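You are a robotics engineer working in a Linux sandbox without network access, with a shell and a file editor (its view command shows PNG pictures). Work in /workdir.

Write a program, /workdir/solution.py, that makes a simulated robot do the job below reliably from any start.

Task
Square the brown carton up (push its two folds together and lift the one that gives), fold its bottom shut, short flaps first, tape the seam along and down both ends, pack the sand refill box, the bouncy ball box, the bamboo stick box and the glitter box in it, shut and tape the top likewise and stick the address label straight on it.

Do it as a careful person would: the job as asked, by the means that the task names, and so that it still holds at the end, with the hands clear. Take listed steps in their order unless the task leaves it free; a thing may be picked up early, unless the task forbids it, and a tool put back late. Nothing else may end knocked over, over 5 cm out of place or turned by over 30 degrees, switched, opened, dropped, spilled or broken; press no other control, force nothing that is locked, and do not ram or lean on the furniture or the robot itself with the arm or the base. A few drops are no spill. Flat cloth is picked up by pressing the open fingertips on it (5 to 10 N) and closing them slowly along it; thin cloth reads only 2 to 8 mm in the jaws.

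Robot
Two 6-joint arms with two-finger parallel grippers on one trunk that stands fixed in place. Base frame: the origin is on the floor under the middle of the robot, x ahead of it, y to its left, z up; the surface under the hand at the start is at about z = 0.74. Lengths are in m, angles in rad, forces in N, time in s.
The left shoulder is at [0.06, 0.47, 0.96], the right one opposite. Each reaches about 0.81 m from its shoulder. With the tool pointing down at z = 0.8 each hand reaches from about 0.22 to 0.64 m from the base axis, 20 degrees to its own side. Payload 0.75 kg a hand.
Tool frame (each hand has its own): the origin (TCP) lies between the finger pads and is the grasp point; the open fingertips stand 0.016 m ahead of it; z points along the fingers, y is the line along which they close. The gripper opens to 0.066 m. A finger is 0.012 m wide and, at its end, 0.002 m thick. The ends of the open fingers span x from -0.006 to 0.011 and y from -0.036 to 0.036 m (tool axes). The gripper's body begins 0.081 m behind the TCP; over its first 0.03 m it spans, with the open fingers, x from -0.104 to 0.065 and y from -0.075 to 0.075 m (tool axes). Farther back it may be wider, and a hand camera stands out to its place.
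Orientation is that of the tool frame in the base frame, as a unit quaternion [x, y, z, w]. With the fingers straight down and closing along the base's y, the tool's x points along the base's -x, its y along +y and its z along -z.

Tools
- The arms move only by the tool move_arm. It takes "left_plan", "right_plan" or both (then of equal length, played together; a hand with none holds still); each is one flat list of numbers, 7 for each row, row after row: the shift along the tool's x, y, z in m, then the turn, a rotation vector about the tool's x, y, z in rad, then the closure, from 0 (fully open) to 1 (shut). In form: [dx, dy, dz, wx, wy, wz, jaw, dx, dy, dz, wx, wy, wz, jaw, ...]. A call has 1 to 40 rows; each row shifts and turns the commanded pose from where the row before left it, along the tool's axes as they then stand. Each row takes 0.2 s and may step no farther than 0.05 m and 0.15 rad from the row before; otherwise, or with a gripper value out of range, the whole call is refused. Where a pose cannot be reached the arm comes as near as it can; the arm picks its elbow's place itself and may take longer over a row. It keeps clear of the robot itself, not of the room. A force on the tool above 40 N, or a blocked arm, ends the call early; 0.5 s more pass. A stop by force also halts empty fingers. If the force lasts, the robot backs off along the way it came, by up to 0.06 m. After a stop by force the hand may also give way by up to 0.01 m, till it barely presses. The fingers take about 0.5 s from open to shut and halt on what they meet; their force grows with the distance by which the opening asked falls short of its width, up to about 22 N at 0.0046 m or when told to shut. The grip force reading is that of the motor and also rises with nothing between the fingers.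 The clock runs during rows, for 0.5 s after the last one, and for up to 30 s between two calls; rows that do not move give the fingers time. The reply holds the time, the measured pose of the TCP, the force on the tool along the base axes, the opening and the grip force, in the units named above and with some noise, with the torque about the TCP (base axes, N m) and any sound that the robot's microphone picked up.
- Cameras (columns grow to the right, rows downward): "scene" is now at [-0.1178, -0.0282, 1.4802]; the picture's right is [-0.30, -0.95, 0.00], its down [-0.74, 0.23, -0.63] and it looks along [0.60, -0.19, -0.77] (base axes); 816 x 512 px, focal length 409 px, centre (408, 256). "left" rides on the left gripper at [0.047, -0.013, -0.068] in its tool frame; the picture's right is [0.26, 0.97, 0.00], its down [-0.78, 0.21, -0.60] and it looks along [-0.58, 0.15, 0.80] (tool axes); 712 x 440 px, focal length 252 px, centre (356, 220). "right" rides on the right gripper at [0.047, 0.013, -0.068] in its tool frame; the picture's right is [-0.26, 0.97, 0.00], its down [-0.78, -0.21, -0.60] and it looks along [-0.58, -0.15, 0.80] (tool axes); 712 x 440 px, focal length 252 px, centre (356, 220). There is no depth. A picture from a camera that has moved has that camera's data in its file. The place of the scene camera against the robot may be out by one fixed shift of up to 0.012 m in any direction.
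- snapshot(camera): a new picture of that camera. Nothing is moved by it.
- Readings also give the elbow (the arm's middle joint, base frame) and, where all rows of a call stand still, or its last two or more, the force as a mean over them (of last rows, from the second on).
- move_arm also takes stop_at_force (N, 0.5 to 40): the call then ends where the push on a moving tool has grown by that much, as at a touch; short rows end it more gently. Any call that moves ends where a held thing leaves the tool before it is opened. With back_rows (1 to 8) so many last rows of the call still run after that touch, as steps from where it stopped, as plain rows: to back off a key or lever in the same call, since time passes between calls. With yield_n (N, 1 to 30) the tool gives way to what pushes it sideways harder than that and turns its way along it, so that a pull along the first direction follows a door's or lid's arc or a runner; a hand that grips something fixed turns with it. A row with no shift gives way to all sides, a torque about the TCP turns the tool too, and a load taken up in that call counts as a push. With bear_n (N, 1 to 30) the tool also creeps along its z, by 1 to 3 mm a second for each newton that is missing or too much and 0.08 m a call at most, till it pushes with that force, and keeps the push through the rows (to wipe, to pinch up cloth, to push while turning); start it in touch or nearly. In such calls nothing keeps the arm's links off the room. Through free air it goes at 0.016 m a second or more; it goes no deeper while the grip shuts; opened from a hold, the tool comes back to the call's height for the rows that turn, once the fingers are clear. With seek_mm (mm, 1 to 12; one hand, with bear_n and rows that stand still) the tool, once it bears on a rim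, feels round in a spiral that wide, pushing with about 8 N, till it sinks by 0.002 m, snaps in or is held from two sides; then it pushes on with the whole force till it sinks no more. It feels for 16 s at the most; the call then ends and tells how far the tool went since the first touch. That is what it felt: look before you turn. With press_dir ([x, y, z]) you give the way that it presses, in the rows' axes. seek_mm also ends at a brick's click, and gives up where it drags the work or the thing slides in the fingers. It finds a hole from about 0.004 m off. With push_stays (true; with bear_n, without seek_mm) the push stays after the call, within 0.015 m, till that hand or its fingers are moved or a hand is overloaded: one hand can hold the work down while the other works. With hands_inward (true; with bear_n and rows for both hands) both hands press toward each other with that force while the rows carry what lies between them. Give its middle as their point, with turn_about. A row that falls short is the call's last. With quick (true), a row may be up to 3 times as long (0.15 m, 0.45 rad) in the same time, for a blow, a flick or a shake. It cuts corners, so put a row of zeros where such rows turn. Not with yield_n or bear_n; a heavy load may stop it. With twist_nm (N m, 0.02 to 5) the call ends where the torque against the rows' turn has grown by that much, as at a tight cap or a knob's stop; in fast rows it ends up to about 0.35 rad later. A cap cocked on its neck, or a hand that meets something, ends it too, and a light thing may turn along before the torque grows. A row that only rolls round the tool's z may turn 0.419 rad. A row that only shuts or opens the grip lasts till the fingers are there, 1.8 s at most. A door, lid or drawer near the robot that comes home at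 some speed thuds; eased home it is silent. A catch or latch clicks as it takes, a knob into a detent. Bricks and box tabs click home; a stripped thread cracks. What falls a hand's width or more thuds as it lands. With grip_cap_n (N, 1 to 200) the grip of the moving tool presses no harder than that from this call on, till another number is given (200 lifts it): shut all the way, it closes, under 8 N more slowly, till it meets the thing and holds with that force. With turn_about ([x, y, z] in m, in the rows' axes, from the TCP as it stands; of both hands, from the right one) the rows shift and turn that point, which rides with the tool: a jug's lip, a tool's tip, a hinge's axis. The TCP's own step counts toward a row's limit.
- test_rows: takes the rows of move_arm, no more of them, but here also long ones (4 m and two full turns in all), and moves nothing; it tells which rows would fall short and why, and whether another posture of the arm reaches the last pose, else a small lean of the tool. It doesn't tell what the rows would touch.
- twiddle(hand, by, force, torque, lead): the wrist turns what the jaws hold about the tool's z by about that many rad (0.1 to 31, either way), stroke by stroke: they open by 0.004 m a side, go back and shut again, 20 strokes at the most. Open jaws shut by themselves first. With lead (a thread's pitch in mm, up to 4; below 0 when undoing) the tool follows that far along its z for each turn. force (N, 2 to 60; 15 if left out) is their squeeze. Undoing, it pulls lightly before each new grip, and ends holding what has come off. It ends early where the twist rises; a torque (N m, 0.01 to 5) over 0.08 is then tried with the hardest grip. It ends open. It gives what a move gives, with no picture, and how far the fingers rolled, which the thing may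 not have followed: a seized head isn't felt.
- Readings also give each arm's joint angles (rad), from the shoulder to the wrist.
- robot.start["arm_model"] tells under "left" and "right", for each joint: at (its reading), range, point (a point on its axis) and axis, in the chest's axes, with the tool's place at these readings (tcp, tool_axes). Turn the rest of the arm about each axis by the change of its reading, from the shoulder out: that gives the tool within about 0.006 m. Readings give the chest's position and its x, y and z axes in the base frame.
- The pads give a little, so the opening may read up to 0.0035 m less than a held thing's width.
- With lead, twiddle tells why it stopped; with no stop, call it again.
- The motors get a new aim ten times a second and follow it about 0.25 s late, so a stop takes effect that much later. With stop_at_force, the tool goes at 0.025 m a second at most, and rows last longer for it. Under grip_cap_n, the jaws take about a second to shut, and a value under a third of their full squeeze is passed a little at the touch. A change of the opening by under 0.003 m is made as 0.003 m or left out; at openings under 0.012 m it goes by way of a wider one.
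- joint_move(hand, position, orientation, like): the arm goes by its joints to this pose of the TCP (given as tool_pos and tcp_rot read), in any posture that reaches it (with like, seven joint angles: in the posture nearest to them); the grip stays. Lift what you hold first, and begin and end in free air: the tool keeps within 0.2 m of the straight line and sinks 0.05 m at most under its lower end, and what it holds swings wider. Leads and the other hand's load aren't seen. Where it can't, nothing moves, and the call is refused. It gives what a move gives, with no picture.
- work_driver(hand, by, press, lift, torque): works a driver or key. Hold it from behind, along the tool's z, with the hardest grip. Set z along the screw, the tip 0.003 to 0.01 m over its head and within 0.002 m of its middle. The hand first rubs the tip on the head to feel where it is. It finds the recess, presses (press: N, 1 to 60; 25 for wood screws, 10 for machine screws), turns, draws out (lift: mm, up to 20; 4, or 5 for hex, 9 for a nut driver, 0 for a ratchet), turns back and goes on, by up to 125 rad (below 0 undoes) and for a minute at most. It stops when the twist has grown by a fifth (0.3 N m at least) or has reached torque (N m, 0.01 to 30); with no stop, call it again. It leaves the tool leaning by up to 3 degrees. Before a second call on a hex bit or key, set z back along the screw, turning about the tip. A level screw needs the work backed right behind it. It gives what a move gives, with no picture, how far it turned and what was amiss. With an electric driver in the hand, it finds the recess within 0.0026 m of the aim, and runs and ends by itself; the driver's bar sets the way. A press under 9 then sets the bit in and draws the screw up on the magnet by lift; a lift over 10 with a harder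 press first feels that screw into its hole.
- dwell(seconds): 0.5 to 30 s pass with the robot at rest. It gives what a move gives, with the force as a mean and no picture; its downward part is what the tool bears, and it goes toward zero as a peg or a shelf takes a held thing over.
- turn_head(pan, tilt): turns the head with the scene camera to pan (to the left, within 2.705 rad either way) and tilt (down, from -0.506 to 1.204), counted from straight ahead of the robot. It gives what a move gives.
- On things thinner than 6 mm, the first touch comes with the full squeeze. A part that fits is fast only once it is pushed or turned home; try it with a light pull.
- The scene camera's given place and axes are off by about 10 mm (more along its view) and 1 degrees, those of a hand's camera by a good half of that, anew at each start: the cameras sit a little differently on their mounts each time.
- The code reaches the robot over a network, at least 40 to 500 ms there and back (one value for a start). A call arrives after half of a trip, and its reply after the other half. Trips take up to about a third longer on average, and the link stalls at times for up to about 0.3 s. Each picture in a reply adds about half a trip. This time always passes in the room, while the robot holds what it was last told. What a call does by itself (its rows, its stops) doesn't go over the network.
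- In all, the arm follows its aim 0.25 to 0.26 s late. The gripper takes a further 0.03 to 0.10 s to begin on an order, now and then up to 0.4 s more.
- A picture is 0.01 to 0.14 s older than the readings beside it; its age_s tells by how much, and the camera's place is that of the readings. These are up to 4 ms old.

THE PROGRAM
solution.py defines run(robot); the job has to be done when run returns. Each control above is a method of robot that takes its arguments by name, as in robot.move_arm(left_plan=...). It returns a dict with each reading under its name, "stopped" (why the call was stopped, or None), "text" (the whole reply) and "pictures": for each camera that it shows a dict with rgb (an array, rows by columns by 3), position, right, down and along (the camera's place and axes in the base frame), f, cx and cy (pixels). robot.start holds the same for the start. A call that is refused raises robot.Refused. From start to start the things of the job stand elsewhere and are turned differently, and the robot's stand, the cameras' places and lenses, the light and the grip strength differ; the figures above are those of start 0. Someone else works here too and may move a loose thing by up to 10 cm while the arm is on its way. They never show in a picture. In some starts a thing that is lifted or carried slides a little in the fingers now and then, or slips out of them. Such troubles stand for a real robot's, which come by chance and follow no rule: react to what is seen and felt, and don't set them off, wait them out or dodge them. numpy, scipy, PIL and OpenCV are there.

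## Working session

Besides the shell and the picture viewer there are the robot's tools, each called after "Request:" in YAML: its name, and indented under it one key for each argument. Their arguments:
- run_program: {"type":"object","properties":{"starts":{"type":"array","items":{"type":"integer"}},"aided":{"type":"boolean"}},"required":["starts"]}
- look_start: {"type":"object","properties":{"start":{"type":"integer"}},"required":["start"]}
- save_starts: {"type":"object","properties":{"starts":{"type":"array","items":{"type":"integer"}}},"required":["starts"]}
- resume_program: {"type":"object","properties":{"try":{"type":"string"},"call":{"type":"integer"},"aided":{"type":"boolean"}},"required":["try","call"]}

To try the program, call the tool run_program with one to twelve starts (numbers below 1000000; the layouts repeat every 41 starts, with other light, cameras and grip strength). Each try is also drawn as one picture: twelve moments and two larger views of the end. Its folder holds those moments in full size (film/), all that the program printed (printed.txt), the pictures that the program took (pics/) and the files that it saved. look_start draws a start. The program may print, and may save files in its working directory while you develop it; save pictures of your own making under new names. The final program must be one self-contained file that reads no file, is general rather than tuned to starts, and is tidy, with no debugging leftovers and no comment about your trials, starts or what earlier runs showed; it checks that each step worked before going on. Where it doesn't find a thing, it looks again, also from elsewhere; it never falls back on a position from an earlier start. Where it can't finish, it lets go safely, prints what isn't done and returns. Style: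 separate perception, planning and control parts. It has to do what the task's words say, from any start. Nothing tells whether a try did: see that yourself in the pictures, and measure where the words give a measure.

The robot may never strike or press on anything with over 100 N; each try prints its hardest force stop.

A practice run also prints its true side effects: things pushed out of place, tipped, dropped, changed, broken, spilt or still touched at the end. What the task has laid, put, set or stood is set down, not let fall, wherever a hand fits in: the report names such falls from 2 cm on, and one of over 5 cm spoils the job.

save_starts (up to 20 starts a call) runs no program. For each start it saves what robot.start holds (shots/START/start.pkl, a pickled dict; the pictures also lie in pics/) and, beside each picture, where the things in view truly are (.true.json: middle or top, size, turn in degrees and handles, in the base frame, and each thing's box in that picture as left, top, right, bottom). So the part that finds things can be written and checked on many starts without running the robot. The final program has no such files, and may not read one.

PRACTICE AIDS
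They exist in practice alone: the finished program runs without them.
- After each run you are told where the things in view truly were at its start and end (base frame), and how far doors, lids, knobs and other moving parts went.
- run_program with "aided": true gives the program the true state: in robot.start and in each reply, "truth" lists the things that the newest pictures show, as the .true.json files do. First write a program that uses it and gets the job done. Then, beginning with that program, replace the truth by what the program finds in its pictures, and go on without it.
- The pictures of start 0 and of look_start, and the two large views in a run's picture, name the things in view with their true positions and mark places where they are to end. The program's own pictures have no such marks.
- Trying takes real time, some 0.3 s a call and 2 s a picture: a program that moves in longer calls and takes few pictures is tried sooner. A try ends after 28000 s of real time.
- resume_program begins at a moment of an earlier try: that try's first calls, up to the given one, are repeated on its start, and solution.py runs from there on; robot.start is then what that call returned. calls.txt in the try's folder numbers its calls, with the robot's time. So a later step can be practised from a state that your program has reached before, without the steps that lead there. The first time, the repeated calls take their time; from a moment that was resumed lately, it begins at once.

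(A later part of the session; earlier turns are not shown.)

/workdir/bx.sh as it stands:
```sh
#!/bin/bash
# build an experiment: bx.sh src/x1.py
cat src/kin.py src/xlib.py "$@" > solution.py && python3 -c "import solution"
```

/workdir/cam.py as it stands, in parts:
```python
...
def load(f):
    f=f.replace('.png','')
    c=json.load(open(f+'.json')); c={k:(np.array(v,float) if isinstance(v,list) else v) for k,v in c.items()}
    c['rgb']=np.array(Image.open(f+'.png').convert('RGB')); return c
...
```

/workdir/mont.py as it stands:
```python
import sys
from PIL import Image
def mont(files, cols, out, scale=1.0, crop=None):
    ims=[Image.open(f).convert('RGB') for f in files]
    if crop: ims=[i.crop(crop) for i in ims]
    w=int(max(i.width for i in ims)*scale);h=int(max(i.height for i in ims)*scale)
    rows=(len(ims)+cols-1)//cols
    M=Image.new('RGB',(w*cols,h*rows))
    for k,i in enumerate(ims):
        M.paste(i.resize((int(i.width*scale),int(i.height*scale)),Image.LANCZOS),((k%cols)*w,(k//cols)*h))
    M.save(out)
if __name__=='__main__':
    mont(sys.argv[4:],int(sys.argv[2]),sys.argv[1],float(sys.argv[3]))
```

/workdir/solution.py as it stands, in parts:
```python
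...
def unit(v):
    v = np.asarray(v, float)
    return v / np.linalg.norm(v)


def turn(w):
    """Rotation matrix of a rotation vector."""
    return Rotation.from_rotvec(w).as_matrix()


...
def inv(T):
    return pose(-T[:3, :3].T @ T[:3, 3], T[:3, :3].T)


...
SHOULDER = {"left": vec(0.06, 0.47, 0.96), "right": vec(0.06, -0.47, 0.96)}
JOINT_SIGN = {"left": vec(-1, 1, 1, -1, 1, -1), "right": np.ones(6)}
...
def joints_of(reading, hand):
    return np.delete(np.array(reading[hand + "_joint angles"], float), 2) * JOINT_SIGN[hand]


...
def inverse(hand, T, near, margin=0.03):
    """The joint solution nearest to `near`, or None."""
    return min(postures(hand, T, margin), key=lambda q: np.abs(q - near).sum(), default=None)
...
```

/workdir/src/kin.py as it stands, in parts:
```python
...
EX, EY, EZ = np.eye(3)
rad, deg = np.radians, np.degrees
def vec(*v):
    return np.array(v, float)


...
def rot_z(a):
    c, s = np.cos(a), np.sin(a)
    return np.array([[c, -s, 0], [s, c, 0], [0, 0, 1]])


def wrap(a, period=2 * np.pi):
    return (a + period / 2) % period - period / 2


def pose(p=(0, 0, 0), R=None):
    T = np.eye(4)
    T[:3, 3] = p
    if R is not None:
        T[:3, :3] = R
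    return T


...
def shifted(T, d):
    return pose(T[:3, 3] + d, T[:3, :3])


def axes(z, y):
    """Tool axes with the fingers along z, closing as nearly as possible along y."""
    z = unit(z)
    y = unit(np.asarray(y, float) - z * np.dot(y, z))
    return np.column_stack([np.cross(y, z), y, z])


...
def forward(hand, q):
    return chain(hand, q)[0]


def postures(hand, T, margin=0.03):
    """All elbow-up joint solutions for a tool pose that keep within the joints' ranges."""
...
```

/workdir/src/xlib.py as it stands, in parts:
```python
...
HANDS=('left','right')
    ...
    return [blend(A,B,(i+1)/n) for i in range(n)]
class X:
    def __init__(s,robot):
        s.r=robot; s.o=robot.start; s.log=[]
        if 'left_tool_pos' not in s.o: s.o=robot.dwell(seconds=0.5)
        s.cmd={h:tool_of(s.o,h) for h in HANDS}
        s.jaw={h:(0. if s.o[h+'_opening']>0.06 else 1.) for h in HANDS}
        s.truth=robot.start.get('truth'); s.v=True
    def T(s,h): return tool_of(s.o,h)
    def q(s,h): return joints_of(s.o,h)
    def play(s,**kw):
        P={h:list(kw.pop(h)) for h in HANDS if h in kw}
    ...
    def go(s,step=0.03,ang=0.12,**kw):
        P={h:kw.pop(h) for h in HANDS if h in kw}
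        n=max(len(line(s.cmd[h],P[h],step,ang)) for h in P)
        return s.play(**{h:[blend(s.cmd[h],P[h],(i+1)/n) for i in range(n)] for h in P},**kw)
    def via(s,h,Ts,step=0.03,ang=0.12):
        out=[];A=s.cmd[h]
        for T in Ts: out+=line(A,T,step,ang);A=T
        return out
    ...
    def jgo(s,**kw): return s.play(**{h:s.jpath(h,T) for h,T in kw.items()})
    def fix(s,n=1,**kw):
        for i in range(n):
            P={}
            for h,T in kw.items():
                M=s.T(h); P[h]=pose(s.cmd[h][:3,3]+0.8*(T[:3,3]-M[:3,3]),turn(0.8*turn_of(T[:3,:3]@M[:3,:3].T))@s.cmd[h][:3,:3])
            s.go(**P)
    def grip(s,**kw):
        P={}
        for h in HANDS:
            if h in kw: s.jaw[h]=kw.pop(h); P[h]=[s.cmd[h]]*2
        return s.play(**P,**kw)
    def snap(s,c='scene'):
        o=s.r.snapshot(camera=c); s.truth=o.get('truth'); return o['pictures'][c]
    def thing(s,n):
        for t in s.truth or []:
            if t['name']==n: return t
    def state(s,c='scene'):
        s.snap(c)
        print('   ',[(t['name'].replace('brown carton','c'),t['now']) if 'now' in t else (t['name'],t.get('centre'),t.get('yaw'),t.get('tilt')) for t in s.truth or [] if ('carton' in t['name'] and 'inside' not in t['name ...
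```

Request:
run_program:
  starts: [12]
  aided: true

```text
start 12: the program ran to its end; ended at 23 s after 29 calls; force stops 1, the hardest at 40 N; side effects: order carton right is still touched; picture: runs/005_start12/film.png
truly, at the start (base frame, m): brown carton middle [0.448, -0.09, 0.742], turned -90.0 degrees; sand refill box middle [0.334, 0.169, 0.758], turned -137.0 degrees; brown carton inside top [0.403, -0.09, 0.813], turned -90.0 degrees; bouncy ball box middle [0.451, 0.213, 0.757], turned 78.0 degrees; bamboo stick box middle [0.372, 0.082, 0.755], turned -92.0 degrees; glitter box middle [0.512, 0.047, 0.756], turned 73.0 degrees; address label middle [0.608, 0.13, 0.815], turned -90.0 degrees; brown carton back wall middle [0.448, -0.23, 0.751], turned to 178.0 degrees (shut 90.0, open 0.0); brown carton back bottom flap middle [0.362, -0.23, 0.751], turned to 0.0 degrees (shut 90.0, open 0.0); brown carton back top flap middle [0.534, -0.23, 0.751], turned to 0.0 degrees (shut 90.0, open 0.0); brown carton front bottom flap middle [0.362, -0.09, 0.742], turned to 0.0 degrees (shut 90.0, open 0.0); brown carton left wall middle [0.448, -0.06, 0.748], turned to 2.0 degrees (shut 90.0, open 0.0); brown carton left bottom flap middle [0.366, -0.06, 0.748], turned to 0.0 degrees (shut 90.0, open 0.0); brown carton front top flap middle [0.534, -0.09, 0.742], turned to 0.0 degrees (shut 90.0, open 0.0); brown carton left top flap middle [0.53, -0.06, 0.748], turned to 0.0 degrees (shut 90.0, open 0.0); red tape gun middle [0.472, -0.453, 0.769], turned 5.0 degrees
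truly, at the end (base frame, m): brown carton middle [0.455, -0.073, 0.742], turned -95.0 degrees; sand refill box middle [0.334, 0.169, 0.758], turned -137.0 degrees; brown carton inside top [0.41, -0.069, 0.813], turned -95.0 degrees; bouncy ball box middle [0.456, 0.207, 0.765], turned 78.0 degrees; bamboo stick box middle [0.372, 0.082, 0.755], turned -92.0 degrees; glitter box middle [0.519, 0.046, 0.756], turned 80.0 degrees; address label middle [0.608, 0.13, 0.815], turned -90.0 degrees; brown carton left wall middle [0.457, -0.043, 0.748], turned to 2.0 degrees (shut 90.0, open 0.0); brown carton left bottom flap middle [0.375, -0.036, 0.748], turned to 0.0 degrees (shut 90.0, open 0.0); brown carton back wall middle [0.444, -0.212, 0.751], turned to 178.0 degrees (shut 90.0, open 0.0); brown carton left top flap middle [0.539, -0.05, 0.748], turned to 0.0 degrees (shut 90.0, open 0.0); brown carton back top flap middle [0.53, -0.219, 0.751], turned to 0.0 degrees (shut 90.0, open 0.0); brown carton front bottom flap middle [0.369, -0.066, 0.742], turned to 0.0 degrees (shut 90.0, open 0.0); brown carton front top flap middle [0.541, -0.08, 0.742], turned to 0.0 degrees (shut 90.0, open 0.0); red tape gun middle [0.47, -0.467, 0.769], turned 2.0 degrees; brown carton back bottom flap middle [0.358, -0.206, 0.751], turned to 0.0 degrees (shut 90.0, open 0.0)
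truly, parts that move: brown carton back wall turns from 90 (shut) to 0 (open) degrees: 178 at the start, 178 to 178 on the way, 178 at the end; brown carton back bottom flap turns from 90 (shut) to 0 (open) degrees: 0 at the start, 0 to 0 on the way, 0 at the end; brown carton back top flap turns from 90 (shut) to 0 (open) degrees: 0 at the start, 0 to 0 on the way, 0 at the end; brown carton front bottom flap turns from 90 (shut) to 0 (open) degrees: 0 at the start, 0 to 0 on the way, 0 at the end; brown carton left wall turns from 90 (shut) to 0 (open) degrees: 2 at the start, 2 to 2 on the way, 2 at the end; brown carton left bottom flap turns from 90 (shut) to 0 (open) degrees: 0 at the start, 0 to 0 on the way, 0 at the end; brown carton front top flap turns from 90 (shut) to 0 (open) degrees: 0 at the start, 0 to 0 on the way, 0 at the end; brown carton left top flap turns from 90 (shut) to 0 (open) degrees: 0 at the start, 0 to 0 on the way, 0 at the end
 flap', -0.0), ('c front top flap', 0.0)]
t15.6 r [ 0.45  -0.355  0.755] e [ 5 -4 14] F [-11 -10  23] op 0.0647  
    [('brown carton', [0.448, -0.09, 0.742], -90.0, 0), ('c left wall', 2.0), ('c right wall', 2.0), ('red tape gun', [0.47, -0.467, 0.769], 2.0, 0), ('c left top flap', 0.0), ('c right top flap', -0.0), ('c back wall', 178.0), ('c right bottom flap', -0.0), ('c left bottom flap', 0.0), ('c front top flap', 0.0)]
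t16.9 r [ 0.451 -0.355  0.755] e [  5 -13  14] F [-17 -18  27] op 0.0642  
    [('brown carton', [0.448, -0.09, 0.742], -90.0, 0), ('c left wall', 2.0), ('c right wall', 2.0), ('red tape gun', [0.47, -0.467, 0.769], 2.0, 0), ('c left top flap', 0.0), ('c right top flap', -0.0), ('c back wall', 178.0), ('c right bottom flap', -0.0), ('c left bottom flap', 0.0), ('c front top flap', 0.0)]
t18.1 r [ 0.452 -0.353  0.755] e [  6 -21  14] F [0 1 3] op 0.0653 stopped in row 3 (right hand): the force on the tool passed its limit at 40 N (the readings are from after the stop); the commanded pose is now the measured one 
    [('brown carton', [0.448, -0.09, 0.742], -90.0, 0), ('c left wall', 2.0), ('c right wall', 2.0), ('red tape gun', [0.47, -0.467, 0.769], 2.0, 0), ('c left top flap', 0.0), ('c right top flap', -0.0), ('c back wall', 178.0), ('c right bottom flap', -0.0), ('c left bottom flap', 0.0), ('c front top flap', 0.0)]
t19.5 r [ 0.452 -0.352  0.755] e [ 0 -9  0] F [-6 -7  7] op 0.0658  
    [('brown carton', [0.448, -0.09, 0.742], -90.0, 0), ('c right wall', 2.0), ('c left wall', 2.0), ('c left top flap', 0.0), ('red tape gun', [0.47, -0.467, 0.769], 2.0, 0), ('c right top flap', -0.0), ('c back wall', 178.0), ('c right bottom flap', -0.0), ('c left bottom flap', 0.0), ('c front top flap', 0.0)]
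t20.8 r [ 0.451 -0.336  0.757] e [-1 -4  2] F [-10  -4   4] op 0.066  
    [('brown carton', [0.451, -0.081, 0.742], -92.0, 0), ('c left wall', 2.0), ('c right wall', 2.0), ('c right top flap', -0.0), ('c back wall', 178.0), ('c left top flap', 0.0), ('c left bottom flap', 0.0), ('c right bottom flap', -0.0), ('red tape gun', [0.47, -0.467, 0.769], 2.0, 0), ('c back top flap', 0.0)]
t22.1 r [ 0.451 -0.328  0.757] e [-1 -5  2] F [-10  -4   4] op 0.066  
    [('brown carton', [0.455, -0.073, 0.742], -94.0, 0), ('c left wall', 2.0), ('c right wall', 2.0), ('c right top flap', -0.0), ('c left bottom flap', 0.0), ('c back wall', 178.0), ('c left top flap', 0.0), ('c right bottom flap', -0.0), ('c back top flap', 0.0), ('c front bottom flap', 0.0)]
```

```bash
cd /workdir; grep -v "^    " runs/005_start12/printed.txt | cut -c1-150 | head -24; ls runs/005_start12/pics/*.png | xargs -n1 basename | tr '\n' ' '; python3 -c "
from mont import *
import glob
f=sorted(glob.glob('runs/005_start12/pics/*.png'))[3:]
mont([f[2],f[3],f[4],f[-3],f[-2],f[-1]],3,'v/a.png',0.7)
"
```

```text
[array([-0.677,  0.875,  1.397, -0.995,  0.641, -1.49 ]), array([-0.677,  0.875,  1.397,  2.147, -0.641,  1.652])] [array([0.174, 0.541, 1.921, 0.42 ,
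t4.6 l [0.447 0.038 0.88 ] e [-1 -2  8] F [-2  1  4] op 0.026  
t4.6 r [ 0.449 -0.355  0.877] e [1 4 1] F [8 2 2] op 0.066  
t5.8 l [0.449 0.037 0.803] e [ 1 -3 11] F [3 0 4] op 0.026  
t5.8 r [ 0.451 -0.356  0.804] e [3 3 8] F [4 1 5] op 0.066  
t6.5 l [0.447 0.039 0.794] e [ 0 -4 10] F [ 2 -1  4] op 0.026  
t6.5 r [ 0.449 -0.358  0.797] e [4 4 8] F [3 1 4] op 0.066  
t8.0 l [0.446 0.04  0.782] e [-1 -2  6] F [-5  5  5] op 0.026  
t8.0 r [ 0.448 -0.358  0.787] e [3 3 6] F [1 0 4] op 0.066  
t9.2 l [0.446 0.041 0.774] e [-1 -2  6] F [-10   8   5] op 0.026  
t9.2 r [ 0.448 -0.359  0.778] e [3 3 5] F [2 0 5] op 0.066  
t10.4 l [0.446 0.04  0.768] e [-1 -3  8] F [-10   8   7] op 0.026  
t10.4 r [ 0.449 -0.358  0.771] e [3 3 6] F [3 1 5] op 0.066  
t11.6 l [0.448 0.038 0.767] e [ 1 -5 15] F [-9  7 15] op 0.026  
t11.6 r [ 0.45  -0.357  0.766] e [ 4  4 10] F [1 2 9] op 0.066  
t12.8 l [0.448 0.032 0.768] e [  1 -11  24] F [-11   4  19] op 0.026  
t12.8 r [ 0.45  -0.357  0.758] e [ 4  5 10] F [0 2 8] op 0.066  
t14.0 l [0.448 0.028 0.767] e [  1 -15  31] F [-14   7  27] op 0.026  
t14.0 r [ 0.45  -0.356  0.754] e [ 4  5 14] F [-4  0 17] op 0.0651  
t15.6 r [ 0.45  -0.355  0.755] e [ 5 -4 14] F [-11 -10  23] op 0.0647  
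t16.9 r [ 0.451 -0.355  0.755] e [  5 -13  14] F [-17 -18  27] op 0.0642  
t18.1 r [ 0.452 -0.353  0.755] e [  6 -21  14] F [0 1 3] op 0.0653 stopped in row 3 (right hand): the force on the tool passed its limit at 40 N (the 
t19.5 r [ 0.452 -0.352  0.755] e [ 0 -9  0] F [-6 -7  7] op 0.0658  
t20.8 r [ 0.451 -0.336  0.757] e [-1 -4  2] F [-10  -4   4] op 0.066  
000_left.png 000_right.png 000_scene.png 006_left.png 007_right.png 015_left.png 016_right.png 017_scene.png 019_scene.png 021_scene.png 023_scene.png 025_scene.png 027_scene.png 029_scene.png 030_left.png 031_right.png 
```

View /workdir/v/a.png

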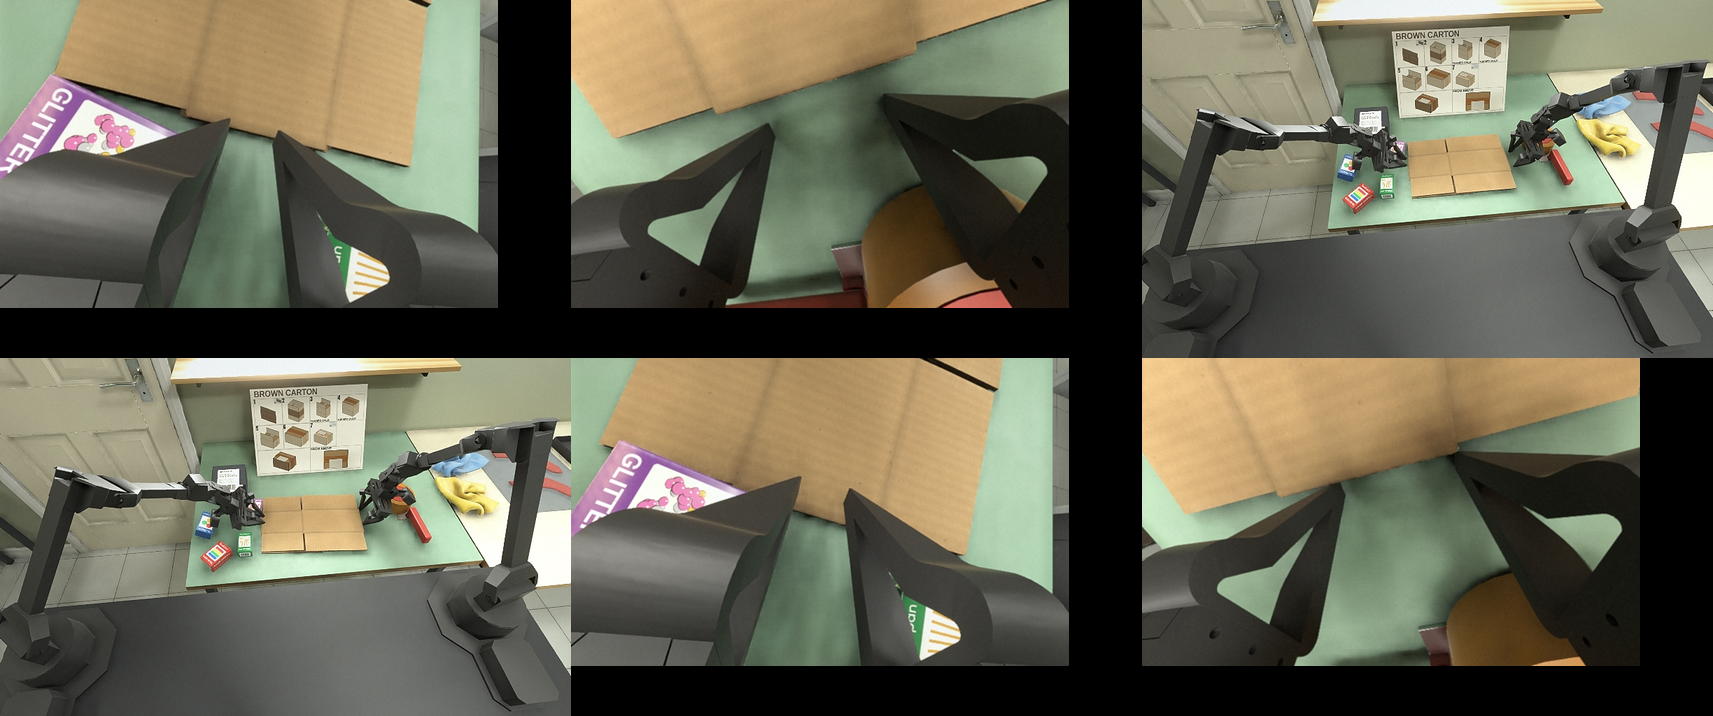

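```bash
cd /workdir
cat >> src/xlib.py <<'E'
def tip(p,R): return pose(np.array(p,float)-0.016*R[:,2],R)
def down(yaw): return rot_z(yaw)@axes(-EZ,EY)
def movebox(a,name,to,yaw2,h='left'):
    t=a.thing(name); c=np.array(t['centre']); yaw=wrap(rad(t['yaw']+90),np.pi)
    R=down(yaw); a.jaw[h]=0
    a.jgo(**{h:pose(c+[0,0,0.12],R)}); G=pose(c+[0,0,0.045],R); a.go(**{h:G}); a.fix(**{h:G})
    a.go(**{h:shifted(a.cmd[h],[0,0,-0.04])}); a.grip(**{h:1.})
    off=a.cmd[h][:3,3]-a.T(h)[:3,3]; z=a.cmd[h][2,3]
    a.play(**{h:a.via(h,[shifted(a.cmd[h],[0,0,0.08]),pose([*to,z+0.08],down(yaw2)),pose([*to,z+0.002],down(yaw2))])})
    a.grip(**{h:0.}); a.go(**{h:shifted(a.cmd[h],[0,0,0.12])})
def touch(a,h,d,n=5,f=6):
    return a.go(**{h:shifted(a.cmd[h],d)},step=0.005,stop_at_force=f)
E
cat > src/x1.py <<'E'
def run(robot):
    a=X(robot); Z=0.74
    robot.turn_head(pan=-0.1,tilt=0.95); a.v=False
    movebox(a,'glitter box',(0.33,0.0+0.215),0) if 0 else None
    movebox(a,'bamboo stick box',(0.275,0.09),rad(90))
    movebox(a,'glitter box',(0.525,0.225),rad(90))
    a.v=True
    x=0.448; yl=0.012; yh=-0.19
    RL=axes([0,-np.sin(rad(45)),-np.cos(rad(45))],[1,0,0]); 
    RR=axes([0,np.sin(rad(15)),-np.cos(rad(15))],[-1,0,0])
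    print(postures('left',pose([x,0.03,0.76],RL)),postures('right',pose([x,-0.35,0.76],RR)))
    a.jaw['left']=0.2;a.jaw['right']=0.2
    a.jgo(left=tip([x,yl+0.018,0.86],RL),right=tip([x,-0.345,0.86],RR))
    L,R=tip([x,yl+0.018,0.765],RL),tip([x,-0.345,0.765],RR)
    a.go(left=L,right=R); a.fix(left=L,right=R)
    touch(a,'left',[0,0,-0.04]); touch(a,'right',[0,0,-0.04])
    a.snap('left'); a.snap('right'); a.state()
    a.go(right=shifted(a.cmd['right'],[0,0,0.004]))
    for i in range(5):
        a.go(right=shifted(a.cmd['right'],[0,0.01,0.000]),step=0.004)
    a.snap('left'); a.snap('right'); a.state()
E
./bx.sh src/x1.py
```

```text
(no output)
```

Request:
run_program:
  starts: [12]
  aided: true

```text
start 12: the program crashed; ended at 15 s after 9 calls; force stops 0; side effects: none; picture: runs/006_start12/film.png
truly, at the start (base frame, m): brown carton middle [0.448, -0.09, 0.742], turned -90.0 degrees; sand refill box middle [0.334, 0.169, 0.758], turned -137.0 degrees; brown carton inside top [0.403, -0.09, 0.813], turned -90.0 degrees; bouncy ball box middle [0.451, 0.213, 0.757], turned 78.0 degrees; bamboo stick box middle [0.372, 0.082, 0.755], turned -92.0 degrees; glitter box middle [0.512, 0.047, 0.756], turned 73.0 degrees; address label middle [0.608, 0.13, 0.815], turned -90.0 degrees; brown carton back wall middle [0.448, -0.23, 0.751], turned to 178.0 degrees (shut 90.0, open 0.0); brown carton back bottom flap middle [0.362, -0.23, 0.751], turned to 0.0 degrees (shut 90.0, open 0.0); brown carton back top flap middle [0.534, -0.23, 0.751], turned to 0.0 degrees (shut 90.0, open 0.0); brown carton front bottom flap middle [0.362, -0.09, 0.742], turned to 0.0 degrees (shut 90.0, open 0.0); brown carton left wall middle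 [0.448, -0.06, 0.748], turned to 2.0 degrees (shut 90.0, open 0.0); brown carton left bottom flap middle [0.366, -0.06, 0.748], turned to 0.0 degrees (shut 90.0, open 0.0); brown carton front top flap middle [0.534, -0.09, 0.742], turned to 0.0 degrees (shut 90.0, open 0.0); brown carton left top flap middle [0.53, -0.06, 0.748], turned to 0.0 degrees (shut 90.0, open 0.0); red tape gun middle [0.472, -0.453, 0.769], turned 5.0 degrees
truly, at the end (base frame, m): brown carton middle [0.448, -0.09, 0.742], turned -90.0 degrees; sand refill box middle [0.334, 0.169, 0.758], turned -137.0 degrees; brown carton inside top [0.403, -0.09, 0.813], turned -90.0 degrees; bouncy ball box middle [0.451, 0.213, 0.757], turned 78.0 degrees; bamboo stick box middle [0.279, 0.085, 0.755], turned 0.0 degrees; glitter box middle [0.512, 0.047, 0.756], turned 73.0 degrees; address label middle [0.608, 0.13, 0.815], turned -90.0 degrees; brown carton left bottom flap middle [0.366, -0.06, 0.748], turned to 0.0 degrees (shut 90.0, open 0.0); brown carton back wall middle [0.448, -0.23, 0.751], turned to 178.0 degrees (shut 90.0, open 0.0); brown carton back bottom flap middle [0.362, -0.23, 0.751], turned to 0.0 degrees (shut 90.0, open 0.0); brown carton front bottom flap middle [0.362, -0.09, 0.742], turned to 0.0 degrees (shut 90.0, open 0.0); brown carton left wall middle [0.448, -0.06, 0.748], turned to 2.0 degrees (shut 90.0, open 0.0); brown carton back top flap middle [0.534, -0.23, 0.751], turned to 0.0 degrees (shut 90.0, open 0.0); brown carton front top flap middle [0.534, -0.09, 0.742], turned to 0.0 degrees (shut 90.0, open 0.0); brown carton left top flap middle [0.53, -0.06, 0.748], turned to 0.0 degrees (shut 90.0, open 0.0); red tape gun middle [0.472, -0.453, 0.769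], turned 5.0 degrees
truly, parts that move: brown carton back wall turns from 90 (shut) to 0 (open) degrees: 178 at the start, 178 to 178 on the way, 178 at the end; brown carton back bottom flap turns from 90 (shut) to 0 (open) degrees: 0 at the start, 0 to 0 on the way, 0 at the end; brown carton back top flap turns from 90 (shut) to 0 (open) degrees: 0 at the start, 0 to 0 on the way, 0 at the end; brown carton front bottom flap turns from 90 (shut) to 0 (open) degrees: 0 at the start, 0 to 0 on the way, 0 at the end; brown carton left wall turns from 90 (shut) to 0 (open) degrees: 2 at the start, 2 to 2 on the way, 2 at the end; brown carton left bottom flap turns from 90 (shut) to 0 (open) degrees: 0 at the start, 0 to 0 on the way, 0 at the end; brown carton front top flap turns from 90 (shut) to 0 (open) degrees: 0 at the start, 0 to 0 on the way, 0 at the end; brown carton left top flap turns from 90 (shut) to 0 (open) degrees: 0 at the start, 0 to 0 on the way, 0 at the end
Traceback (most recent call last):
  File "solution.py", line 230, in run
    movebox(a,'glitter box',(0.525,0.225),rad(90))
    ~~~~~~~^^^^^^^^^^^^^^^^^^^^^^^^^^^^^^^^^^^^^^^
  File "solution.py", line 218, in movebox
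    a.jgo(**{h:pose(c+[0,0,0.12],R)}); G=pose(c+[0,0,0.045],R); a.go(**{h:G}); a.fix(**{h:G})
    ~~~~~^^^^^^^^^^^^^^^^^^^^^^^^^^^^
  File "solution.py", line 193, in jgo
    def jgo(s,**kw): return s.play(**{h:s.jpath(h,T) for h,T in kw.items()})
                                        ~~~~~~~^^^^^
  File "solution.py", line 189, in jpath
    Ts=[forward(h,q0+(q1-q0)*i/n) for i in range(n+1)]
                      ~~^~~
TypeError: unsupported operand type(s) for -: 'NoneType' and 'float'
```

```bash
cd /workdir; cat > mock.py <<'E'
"""kinematic dry run: python3 mock.py START"""
import sys,pickle,json,numpy as np,importlib
from scipy.spatial.transform import Rotation
import solution as S
class Mock:
    class Refused(Exception): pass
    def __init__(s,n):
        s.start=pickle.load(open(f'shots/{n}/start.pkl','rb'))
        D={}
        for c in('scene','left','right'):
            for t in json.load(open(f'shots/{n}/pics/000_{c}.true.json'))['things']: D[t['name']]=t
        s.start['truth']=list(D.values()); s.o=dict(s.start); s.t=0;s.n=0
        s.T={h:S.pose(s.o[h+'_tool_pos'],Rotation.from_quat(s.o[h+'_tcp_rot']).as_matrix()) for h in('left','right')}
        s.q={h:S.joints_of(s.o,h) for h in s.T}
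    def move_arm(s,**kw):
        s.n+=1
        for h in s.T:
            if h+'_plan' not in kw: continue
            rows=np.array(kw[h+'_plan']).reshape(-1,7); assert 1<=len(rows)<=40
            for i,r in enumerate(rows):
                assert np.linalg.norm(r[:3])<=0.05 and np.linalg.norm(r[3:6])<=0.15,r
                s.T[h]=s.T[h]@S.pose(r[:3],S.turn(r[3:6]))
                q=S.inverse(h,s.T[h],s.q[h],0.0)
                if q is None: print('!! UNREACHABLE',h,'call',s.n,'row',i,s.T[h][:3,3].round(3),s.T[h][:3,2].round(2))
                else:
                    if np.abs(q-s.q[h]).max()>0.6: print('!! JUMP',h,'call',s.n,'row',i,s.q[h].round(2),q.round(2))
                    s.q[h]=q
            s.o[h+'_tool_pos']=list(s.T[h][:3,3]); s.o[h+'_tcp_rot']=list(Rotation.from_matrix(s.T[h][:3,:3]).as_quat())
            s.o[h+'_joint angles']=list(np.insert(s.q[h]*S.JOINT_SIGN[h],2,0)); s.o[h+'_opening']=round(0.066*(1-rows[-1,6]),3)
        s.t+=0.6+0.2*len(rows); s.o['t']=s.t
        return dict(s.o)
    def __getattr__(s,k): return lambda **kw: dict(s.o)
if __name__=='__main__':
    import io,contextlib
    m=Mock(int(sys.argv[1])); b=io.StringIO()
    try:
        with contextlib.redirect_stdout(b): S.run(m)
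    finally:
        L=b.getvalue().splitlines()
        print('\n'.join(L if len(sys.argv)>2 else [l for l in L if l.startswith('!!') or l.startswith('#')][:20])); print('mock t',round(m.t),'calls',m.n)
E
python3 - <<'E'
import re
s=open('/workdir/src/xlib.py').read()
s=s.replace("""    R=down(yaw); a.jaw[h]=0
""","""    R=down(yaw); a.jaw[h]=0
    u=unit((c-SHOULDER[h])*[1,1,0]); lean=turn(np.cross(u,EZ)*rad(18)); R=lean@R
""").replace("down(yaw2)","lean@down(yaw) if yaw2 is None else rot_z(yaw2-yaw)@R")
open('/workdir/src/xlib.py','w').write(s)
s=open('/workdir/src/x1.py').read()
s=s.replace("(0.275,0.09),rad(90)","(0.285,0.09),rad(0)").replace("(0.525,0.225),rad(90)","(0.52,0.21),rad(0)")
open('/workdir/src/x1.py','w').write(s)
E
./bx.sh src/x1.py; python3 mock.py 12
```

```text
mock t 38 calls 27
```

Request:
run_program:
  starts: [12]
  aided: true

```text
start 12: the program ran to its end; ended at 42 s after 34 calls; force stops 0; side effects: none; picture: runs/007_start12/film.png
truly, at the start (base frame, m): brown carton middle [0.448, -0.09, 0.742], turned -90.0 degrees; sand refill box middle [0.334, 0.169, 0.758], turned -137.0 degrees; brown carton inside top [0.403, -0.09, 0.813], turned -90.0 degrees; bouncy ball box middle [0.451, 0.213, 0.757], turned 78.0 degrees; bamboo stick box middle [0.372, 0.082, 0.755], turned -92.0 degrees; glitter box middle [0.512, 0.047, 0.756], turned 73.0 degrees; address label middle [0.608, 0.13, 0.815], turned -90.0 degrees; brown carton back wall middle [0.448, -0.23, 0.751], turned to 178.0 degrees (shut 90.0, open 0.0); brown carton back bottom flap middle [0.362, -0.23, 0.751], turned to 0.0 degrees (shut 90.0, open 0.0); brown carton back top flap middle [0.534, -0.23, 0.751], turned to 0.0 degrees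 (shut 90.0, open 0.0); brown carton front bottom flap middle [0.362, -0.09, 0.742], turned to 0.0 degrees (shut 90.0, open 0.0); brown carton left wall middle [0.448, -0.06, 0.748], turned to 2.0 degrees (shut 90.0, open 0.0); brown carton left bottom flap middle [0.366, -0.06, 0.748], turned to 0.0 degrees (shut 90.0, open 0.0); brown carton front top flap middle [0.534, -0.09, 0.742], turned to 0.0 degrees (shut 90.0, open 0.0); brown carton left top flap middle [0.53, -0.06, 0.748], turned to 0.0 degrees (shut 90.0, open 0.0); red tape gun middle [0.472, -0.453, 0.769], turned 5.0 degrees
truly, at the end (base frame, m): brown carton middle [0.45, -0.072, 0.742], turned -91.0 degrees; sand refill box middle [0.334, 0.169, 0.758], turned -137.0 degrees; brown carton inside top [0.406, -0.071, 0.813], turned -91.0 degrees; bouncy ball box middle [0.45, 0.213, 0.757], turned 78.0 degrees; bamboo stick box middle [0.288, 0.086, 0.755], turned -88.0 degrees; glitter box middle [0.53, 0.203, 0.756], turned 84.0 degrees; address label middle [0.608, 0.13, 0.815], turned -90.0 degrees; brown carton right wall middle [0.447, -0.242, 0.744], turned to 2.0 degrees (shut 90.0, open 0.0); brown carton left wall middle [0.451, -0.042, 0.748], turned to 2.0 degrees (shut 90.0, open 0.0); brown carton back wall middle [0.448, -0.211, 0.751], turned to 178.0 degrees (shut 90.0, open 0.0); brown carton right top flap middle [0.529, -0.243, 0.744], turned to -0.0 degrees (shut 90.0, open 0.0); brown carton right bottom flap middle [0.365, -0.24, 0.744], turned to -0.0 degrees (shut 90.0, open 0.0); brown carton left top flap middle [0.533, -0.043, 0.748], turned to 0.0 degrees (shut 90.0, open 0.0); brown carton left bottom flap middle [0.368, -0.04, 0.748], turned to 0.0 degrees (shut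 90.0, open 0.0); brown carton back top flap middle [0.534, -0.213, 0.751], turned to 0.0 degrees (shut 90.0, open 0.0); brown carton back bottom flap middle [0.361, -0.21, 0.751], turned to 0.0 degrees (shut 90.0, open 0.0)
truly, parts that move: brown carton back wall turns from 90 (shut) to 0 (open) degrees: 178 at the start, 178 to 178 on the way, 178 at the end; brown carton back bottom flap turns from 90 (shut) to 0 (open) degrees: 0 at the start, 0 to 0 on the way, 0 at the end; brown carton back top flap turns from 90 (shut) to 0 (open) degrees: 0 at the start, 0 to 0 on the way, 0 at the end; brown carton front bottom flap turns from 90 (shut) to 0 (open) degrees: 0 at the start, 0 to 0 on the way, 0 at the end; brown carton left wall turns from 90 (shut) to 0 (open) degrees: 2 at the start, 2 to 2 on the way, 2 at the end; brown carton left bottom flap turns from 90 (shut) to 0 (open) degrees: 0 at the start, 0 to 0 on the way, 0 at the end; brown carton front top flap turns from 90 (shut) to 0 (open) degrees: 0 at the start, 0 to 0 on the way, 0 at the end; brown carton left top flap turns from 90 (shut) to 0 (open) degrees: 0 at the start, 0 to 0 on the way, 0 at the end
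[array([-0.656,  0.882,  1.435, -1.187,  0.649,  1.844]), array([-0.656,  0.882,  1.435,  1.955, -0.649, -1.298])] [array([ 0.174,  0.541,  1.921,  0.42 ,  0.676, -1.725]), array([ 0.174,  0.541,  1.921, -2.722, -0.676,  1.416])]
t28.4 l [0.443 0.048 0.877] e [-5  7  6] F [-10   7   2] op 0.053  
t28.4 r [ 0.447 -0.349  0.875] e [-1  0 -1] F [7 2 1] op 0.053  
t29.8 l [0.444 0.043 0.784] e [-4  2  8] F [-7  7  6] op 0.053  
t29.8 r [ 0.45  -0.348  0.787] e [2 1 7] F [4 0 3] op 0.053  
t30.6 l [0.45  0.041 0.777] e [-1  1  7] F [-10   7   5] op 0.053  
t30.6 r [ 0.449 -0.348  0.781] e [2 2 6] F [4 0 5] op 0.053  
t32.8 l [0.451 0.039 0.751] e [ 0 -1 22] F [ 2 -3  0] op 0.0532 stopped in row 8 (left hand): the force on the tool changed by as much as was asked; the commanded pose now lies on the row's line, as far along as the tool got 
t34.7 r [ 0.447 -0.348  0.76 ] e [ 0  2 25] F [ 0  0 -4] op 0.053 stopped in row 7 (right hand): the force on the tool changed by as much as was asked; the commanded pose now lies on the row's line, as far along as the tool got 
    [('brown carton', [0.448, -0.09, 0.742], -90.0, 0), ('c right wall', 2.0), ('c left wall', 2.0), ('red tape gun', [0.472, -0.453, 0.769], 5.0, 0), ('c back wall', 178.0), ('c right bottom flap', -0.0), ('c left top flap', 0.0), ('c left bottom flap', 0.0), ('c back top flap', 0.0), ('c back bottom flap', 0.0)]
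t35.9 r [ 0.445 -0.348  0.761] e [-1  0 -3] F [ 6  0 -7] op 0.053  
t37.1 r [ 0.443 -0.34   0.762] e [-4 -2 -2] F [-4 -2 -6] op 0.053  
t38.3 r [ 0.441 -0.331  0.762] e [-5 -3 -2] F [-4 -2 -4] op 0.053  
t39.5 r [ 0.443 -0.321  0.765] e [-4 -3  1] F [-5 -2 -1] op 0.053  
t40.6 r [ 0.447 -0.311  0.768] e [ 0 -3  4] F [-7 -3  0] op 0.053  
t41.8 r [ 0.447 -0.301  0.77 ] e [ 0 -3  6] F [-8 -4  3] op 0.053  
    [('brown carton', [0.45, -0.072, 0.742], -91.0, 0), ('c right wall', 2.0), ('c left wall', 2.0), ('c back wall', 178.0), ('c right top flap', -0.0), ('c right bottom flap', -0.0), ('c left top flap', 0.0), ('c left bottom flap', 0.0), ('c back top flap', 0.0), ('c back bottom flap', 0.0)]
```

```bash
cd /workdir; cat > last.py <<'E'
"""last.py RUN cols scale idx... : montage of a run's pictures (indices into sorted pics after the start ones; negative ok)"""
import sys,glob
from mont import mont
r=sys.argv[1]; d=sorted(glob.glob(f'runs/{r}*'))[-1]
f=[x for x in sorted(glob.glob(d+'/pics/*.png'))][3:]
sel=sys.argv[4:]
if sel and not sel[0].lstrip('-').isdigit(): f=[x for x in f if sel[0] in x]; sel=sel[1:]
if sel: f=[f[int(i)] for i in sel]
print([x.split('/')[-1][:-4] for x in f])
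mont(f,int(sys.argv[2]),'v/a.png',float(sys.argv[3]))
E
python3 last.py 007 3 0.7
```

```text
['029_left', '030_right', '031_scene', '039_left', '040_right', '041_scene']
```

View /workdir/v/a.png

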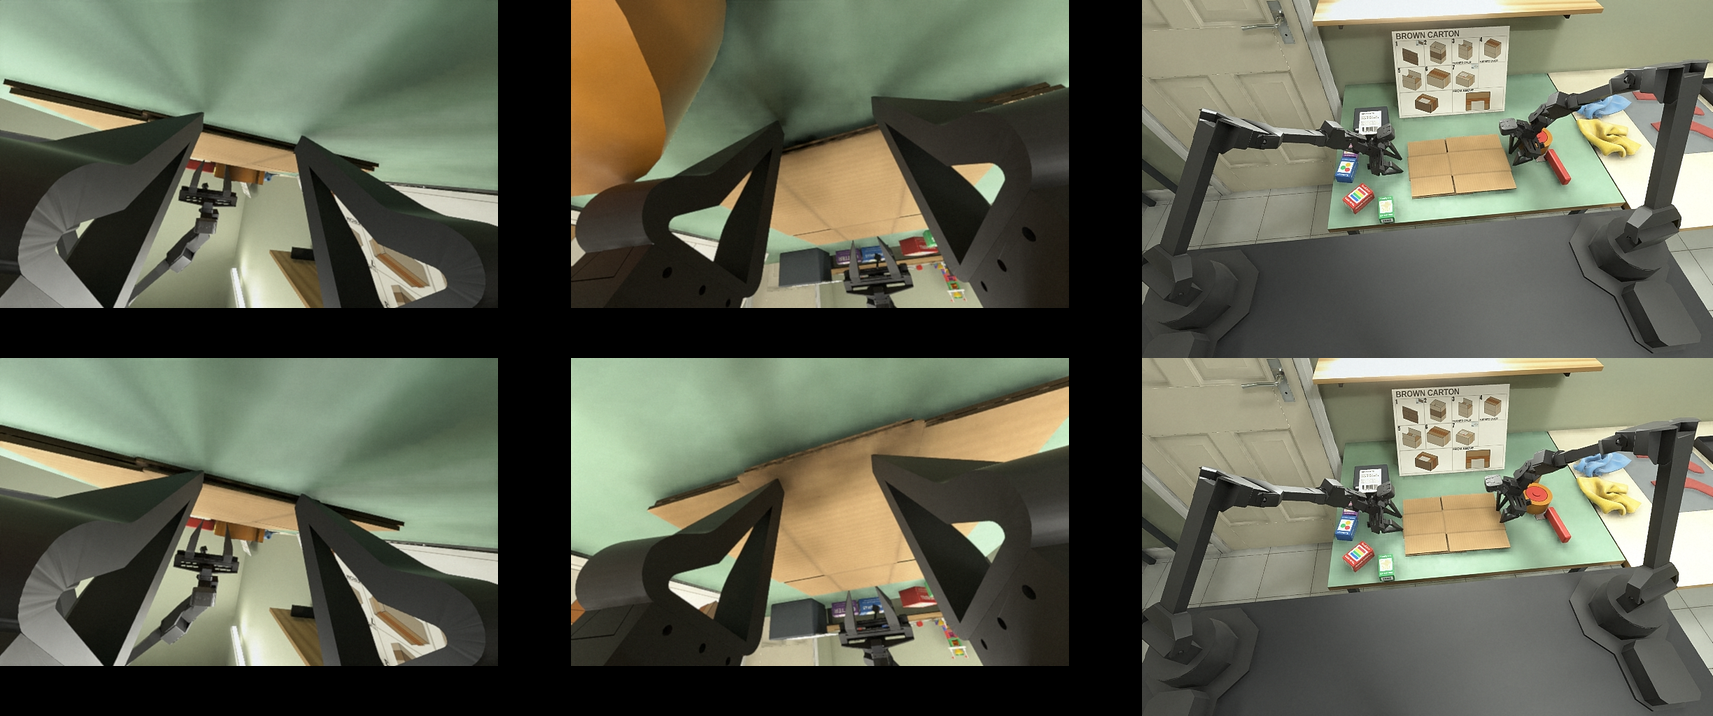

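```bash
cd /workdir; cat > src/x2.py <<'E'
CAMP=vec(0.047,0,-0.068)
def run(robot):
    a=X(robot); a.v=False; rng=np.random.default_rng(1); rec=[]
    C=vec(0.448,-0.13,0.75)
    def sample(h):
        while True:
            z=unit(vec(*rng.normal(0,0.45,2),-1)); yaw=rng.uniform(-np.pi,np.pi)
            R=axes(z,[np.cos(yaw),np.sin(yaw),0])
            look=R@unit(vec(-0.3,0,0.95))
            p=C+vec(*rng.normal(0,0.04,2),0)-look*rng.uniform(0.2,0.3)-R@CAMP
            T=pose(p,R); q0=a.q(h); q=inverse(h,T,q0,0.15)
            if q is None or p[2]<0.86 or p[0]>0.56 or q[4]<0.3 or look[2]>-0.65 or np.abs(q-q0).max()>2.2: continue
            if min(forward(h,q0+(q-q0)*t)[2,3] for t in np.linspace(0,1,9))<0.855: continue
            if max(forward(h,q0+(q-q0)*t)[0,3] for t in np.linspace(0,1,9))>0.58: continue
            return T
    park={'left':pose([0.33,0.33,1.0],down(0)),'right':pose([0.33,-0.5,1.0],down(0))}
    a.jgo(**park)
    for h in HANDS:
        for i in range(14):
            a.jgo(**{h:sample(h)})
            if i%3==0:
                for d in rng.normal(0,0.008,(3,3)): a.go(**{h:shifted(a.cmd[h],d)},step=0.005)
            if i%5==0:
                a.go(**{h:a.cmd[h]}); a.play(**{h:[a.cmd[h]]*10})
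            p=a.snap(h); rec.append((h,p,a.log[-1][1]))
        a.jgo(**{h:park[h]})
    rec.append(('scene',a.snap(),a.log[-1][1]))
    pickle.dump((a.log,rec),open('sysid.pkl','wb'))
E
./bx.sh src/x2.py; python3 mock.py 12; rm -f sysid.pkl
```

```text
mock t 147 calls 73
```

Request:
run_program:
  starts: [12,21,24]

```text
start 12: the simulator could not run this start; take another

start 21: the simulator could not run this start; take another

start 24: the simulator could not run this start; take another
```

```bash
cd /workdir; ls runs; find . -name "sysid.pkl"
```

```text
003_start1
004_start12
005_start12
006_start12
007_start12
008_start12
008_start21
008_start24
```

```bash
cd /workdir; ls -la runs/008_start*; for d in runs/008_start*; do ls $d/pics 2>/dev/null | wc -l; tail -3 $d/printed.txt $d/calls.txt 2>/dev/null; done; ps aux | grep -c "robot_link"; ps aux --sort=-%cpu | head -5 | cut -c1-160
```

```text
runs/008_start12:
total 28
drwxr-xr-x  4 agent agent  4096 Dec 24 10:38 .
drwxr-xr-x 10 agent agent  4096 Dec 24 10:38 ..
drwxr-xr-x  2 agent agent  4096 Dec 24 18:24 .link
drwxr-xr-x  2 agent agent  4096 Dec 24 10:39 pics
-rw-r--r--  1 agent agent     0 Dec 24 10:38 printed.txt
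-rw-r--r--  1 agent agent 10039 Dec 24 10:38 solution.py

runs/008_start21:
total 28
drwxr-xr-x  4 agent agent  4096 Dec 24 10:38 .
drwxr-xr-x 10 agent agent  4096 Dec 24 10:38 ..
drwxr-xr-x  2 agent agent  4096 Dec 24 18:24 .link
drwxr-xr-x  2 agent agent  4096 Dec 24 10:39 pics
-rw-r--r--  1 agent agent     0 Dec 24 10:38 printed.txt
-rw-r--r--  1 agent agent 10039 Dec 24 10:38 solution.py

runs/008_start24:
total 28
drwxr-xr-x  4 agent agent  4096 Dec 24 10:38 .
drwxr-xr-x 10 agent agent  4096 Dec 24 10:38 ..
drwxr-xr-x  2 agent agent  4096 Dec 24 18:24 .link
drwxr-xr-x  2 agent agent  4096 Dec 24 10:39 pics
-rw-r--r--  1 agent agent     0 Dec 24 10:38 printed.txt
-rw-r--r--  1 agent agent 10039 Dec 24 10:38 solution.py
20
20
20
1
USER       PID %CPU %MEM    VSZ   RSS TTY      STAT START   TIME COMMAND
root         1  0.2  0.3  64736 12756 ?        S<Ll 10:12   1:06 /process_api --firecracker-init --addr 0.0.0.0:2024 --max-ws-buffer-size 32768 --block-local-co
root      1544  0.1  0.0      0     0 ?        I    18:24   0:00 [kdamond.0]
root      1483  0.0  0.0      0     0 ?        I    18:24   0:00 [kworker/1:1-events]
```

```bash
cd /workdir; ls -la --time-style=full-iso runs/008_start*/pics/*left.png | awk '{print $7,$9}' | cut -c1-8,19-; python3 - <<'E'
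import json,glob,numpy as np
for d in sorted(glob.glob('runs/008*')):
    f=sorted(glob.glob(d+'/pics/*left.json'))[-1]; c=json.load(open(f))
    Rc=np.array([c['right'],c['down'],c['along']]).T
    Rt=np.array([[0.26,0.97,0],[-0.78,0.21,-0.6],[-0.58,0.15,0.8]]).T
    R=Rc@np.linalg.inv(Rt); print(f,'tcp',(c['position']-R@[0.047,-0.013,-0.068]).round(3))
E
python3 - <<'E'
s=open('/workdir/src/xlib.py').read()
s=s.replace("class X:\n    def __init__(s,robot):\n","""import signal, os, threading
WATCH=420
def watchdog(seconds):
    def bark(*a): raise SystemError('watchdog')
    signal.signal(signal.SIGALRM,bark); signal.alarm(int(seconds))
    t=threading.Timer(seconds+30,lambda:os._exit(3)); t.daemon=True; t.start()
class X:
    def __init__(s,robot):
        watchdog(WATCH)
""").replace("""        n=2
        while True:
""","""        for n in range(2,200):
""").replace("            n+=1\n","")
open('/workdir/src/xlib.py','w').write(s)
s=open('/workdir/src/x2.py').read()
s=s.replace("        while True:\n","        for k in range(3000):\n").replace("            return T\n","            return T\n        return park[h]\n").replace("np.linspace(0,1,9)","np.linspace(0.2,1,7)").replace("range(14)","range(11)").replace("p[2]<0.86 ","p[2]<0.875 ")
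open('/workdir/src/x2.py','w').write(s)
E
./bx.sh src/x2.py; timeout 100 python3 mock.py 12; grep -n "while" solution.py
```

```text
00:00:00 runs/008_start12/pics/000_left.png
00:00:00 runs/008_start12/pics/010_left.png
00:00:00 runs/008_start12/pics/012_left.png
00:00:00 runs/008_start12/pics/015_left.png
00:00:00 runs/008_start12/pics/021_left.png
00:00:00 runs/008_start12/pics/024_left.png
00:00:00 runs/008_start12/pics/029_left.png
00:00:00 runs/008_start12/pics/035_left.png
00:00:00 runs/008_start21/pics/000_left.png
00:00:00 runs/008_start21/pics/010_left.png
00:00:00 runs/008_start21/pics/012_left.png
00:00:00 runs/008_start21/pics/015_left.png
00:00:00 runs/008_start21/pics/021_left.png
00:00:00 runs/008_start21/pics/024_left.png
00:00:00 runs/008_start21/pics/029_left.png
00:00:00 runs/008_start21/pics/035_left.png
00:00:00 runs/008_start24/pics/000_left.png
00:00:00 runs/008_start24/pics/010_left.png
00:00:00 runs/008_start24/pics/012_left.png
00:00:00 runs/008_start24/pics/015_left.png
00:00:00 runs/008_start24/pics/021_left.png
00:00:00 runs/008_start24/pics/024_left.png
00:00:00 runs/008_start24/pics/029_left.png
00:00:00 runs/008_start24/pics/035_left.png
runs/008_start12/pics/035_left.json tcp [ 0.387 -0.035  0.839]
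runs/008_start21/pics/035_left.json tcp [ 0.389 -0.034  0.837]
runs/008_start24/pics/035_left.json tcp [ 0.387 -0.035  0.837]
!! UNREACHABLE left call 25 row 0 [ 0.395 -0.066  0.924] [ 0.1  -0.22 -0.97]
!! UNREACHABLE left call 25 row 1 [ 0.398 -0.067  0.926] [ 0.1  -0.22 -0.97]
!! UNREACHABLE left call 25 row 2 [ 0.401 -0.068  0.929] [ 0.1  -0.22 -0.97]
!! UNREACHABLE left call 26 row 0 [ 0.397 -0.069  0.929] [ 0.1  -0.22 -0.97]
!! UNREACHABLE left call 26 row 1 [ 0.392 -0.07   0.929] [ 0.1  -0.22 -0.97]
!! UNREACHABLE left call 26 row 2 [ 0.388 -0.072  0.929] [ 0.1  -0.22 -0.97]
!! UNREACHABLE left call 27 row 0 [ 0.39  -0.074  0.933] [ 0.1  -0.22 -0.97]
!! UNREACHABLE left call 27 row 1 [ 0.392 -0.076  0.936] [ 0.1  -0.22 -0.97]
!! UNREACHABLE left call 27 row 2 [ 0.394 -0.079  0.939] [ 0.1  -0.22 -0.97]
!! UNREACHABLE left call 27 row 3 [ 0.396 -0.081  0.943] [ 0.1  -0.22 -0.97]
mock t 47 calls 27
Traceback (most recent call last):
  File "/workdir/mock.py", line 37, in <module>
    with contextlib.redirect_stdout(b): S.run(m)
                                        ~~~~~^^^
  File "/workdir/solution.py", line 251, in run
    a.jgo(**{h:sample(h)})
    ~~~~~^^^^^^^^^^^^^^^^^
  File "/workdir/solution.py", line 198, in jgo
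    def jgo(s,**kw): return s.play(**{h:s.jpath(h,T) for h,T in kw.items()})
                                        ~~~~~~~^^^^^
  File "/workdir/solution.py", line 193, in jpath
    if q1 is None: q1=inverse(h,T,q0)
                      ~~~~~~~^^^^^^^^
  File "/workdir/solution.py", line 139, in inverse
    return min(postures(hand, T, margin), key=lambda q: np.abs(q - near).sum(), default=None)
  File "/workdir/solution.py", line 139, in <lambda>
    return min(postures(hand, T, margin), key=lambda q: np.abs(q - near).sum(), default=None)
                                                               ~~^~~~~~
TypeError: unsupported operand type(s) for -: 'float' and 'NoneType'
```

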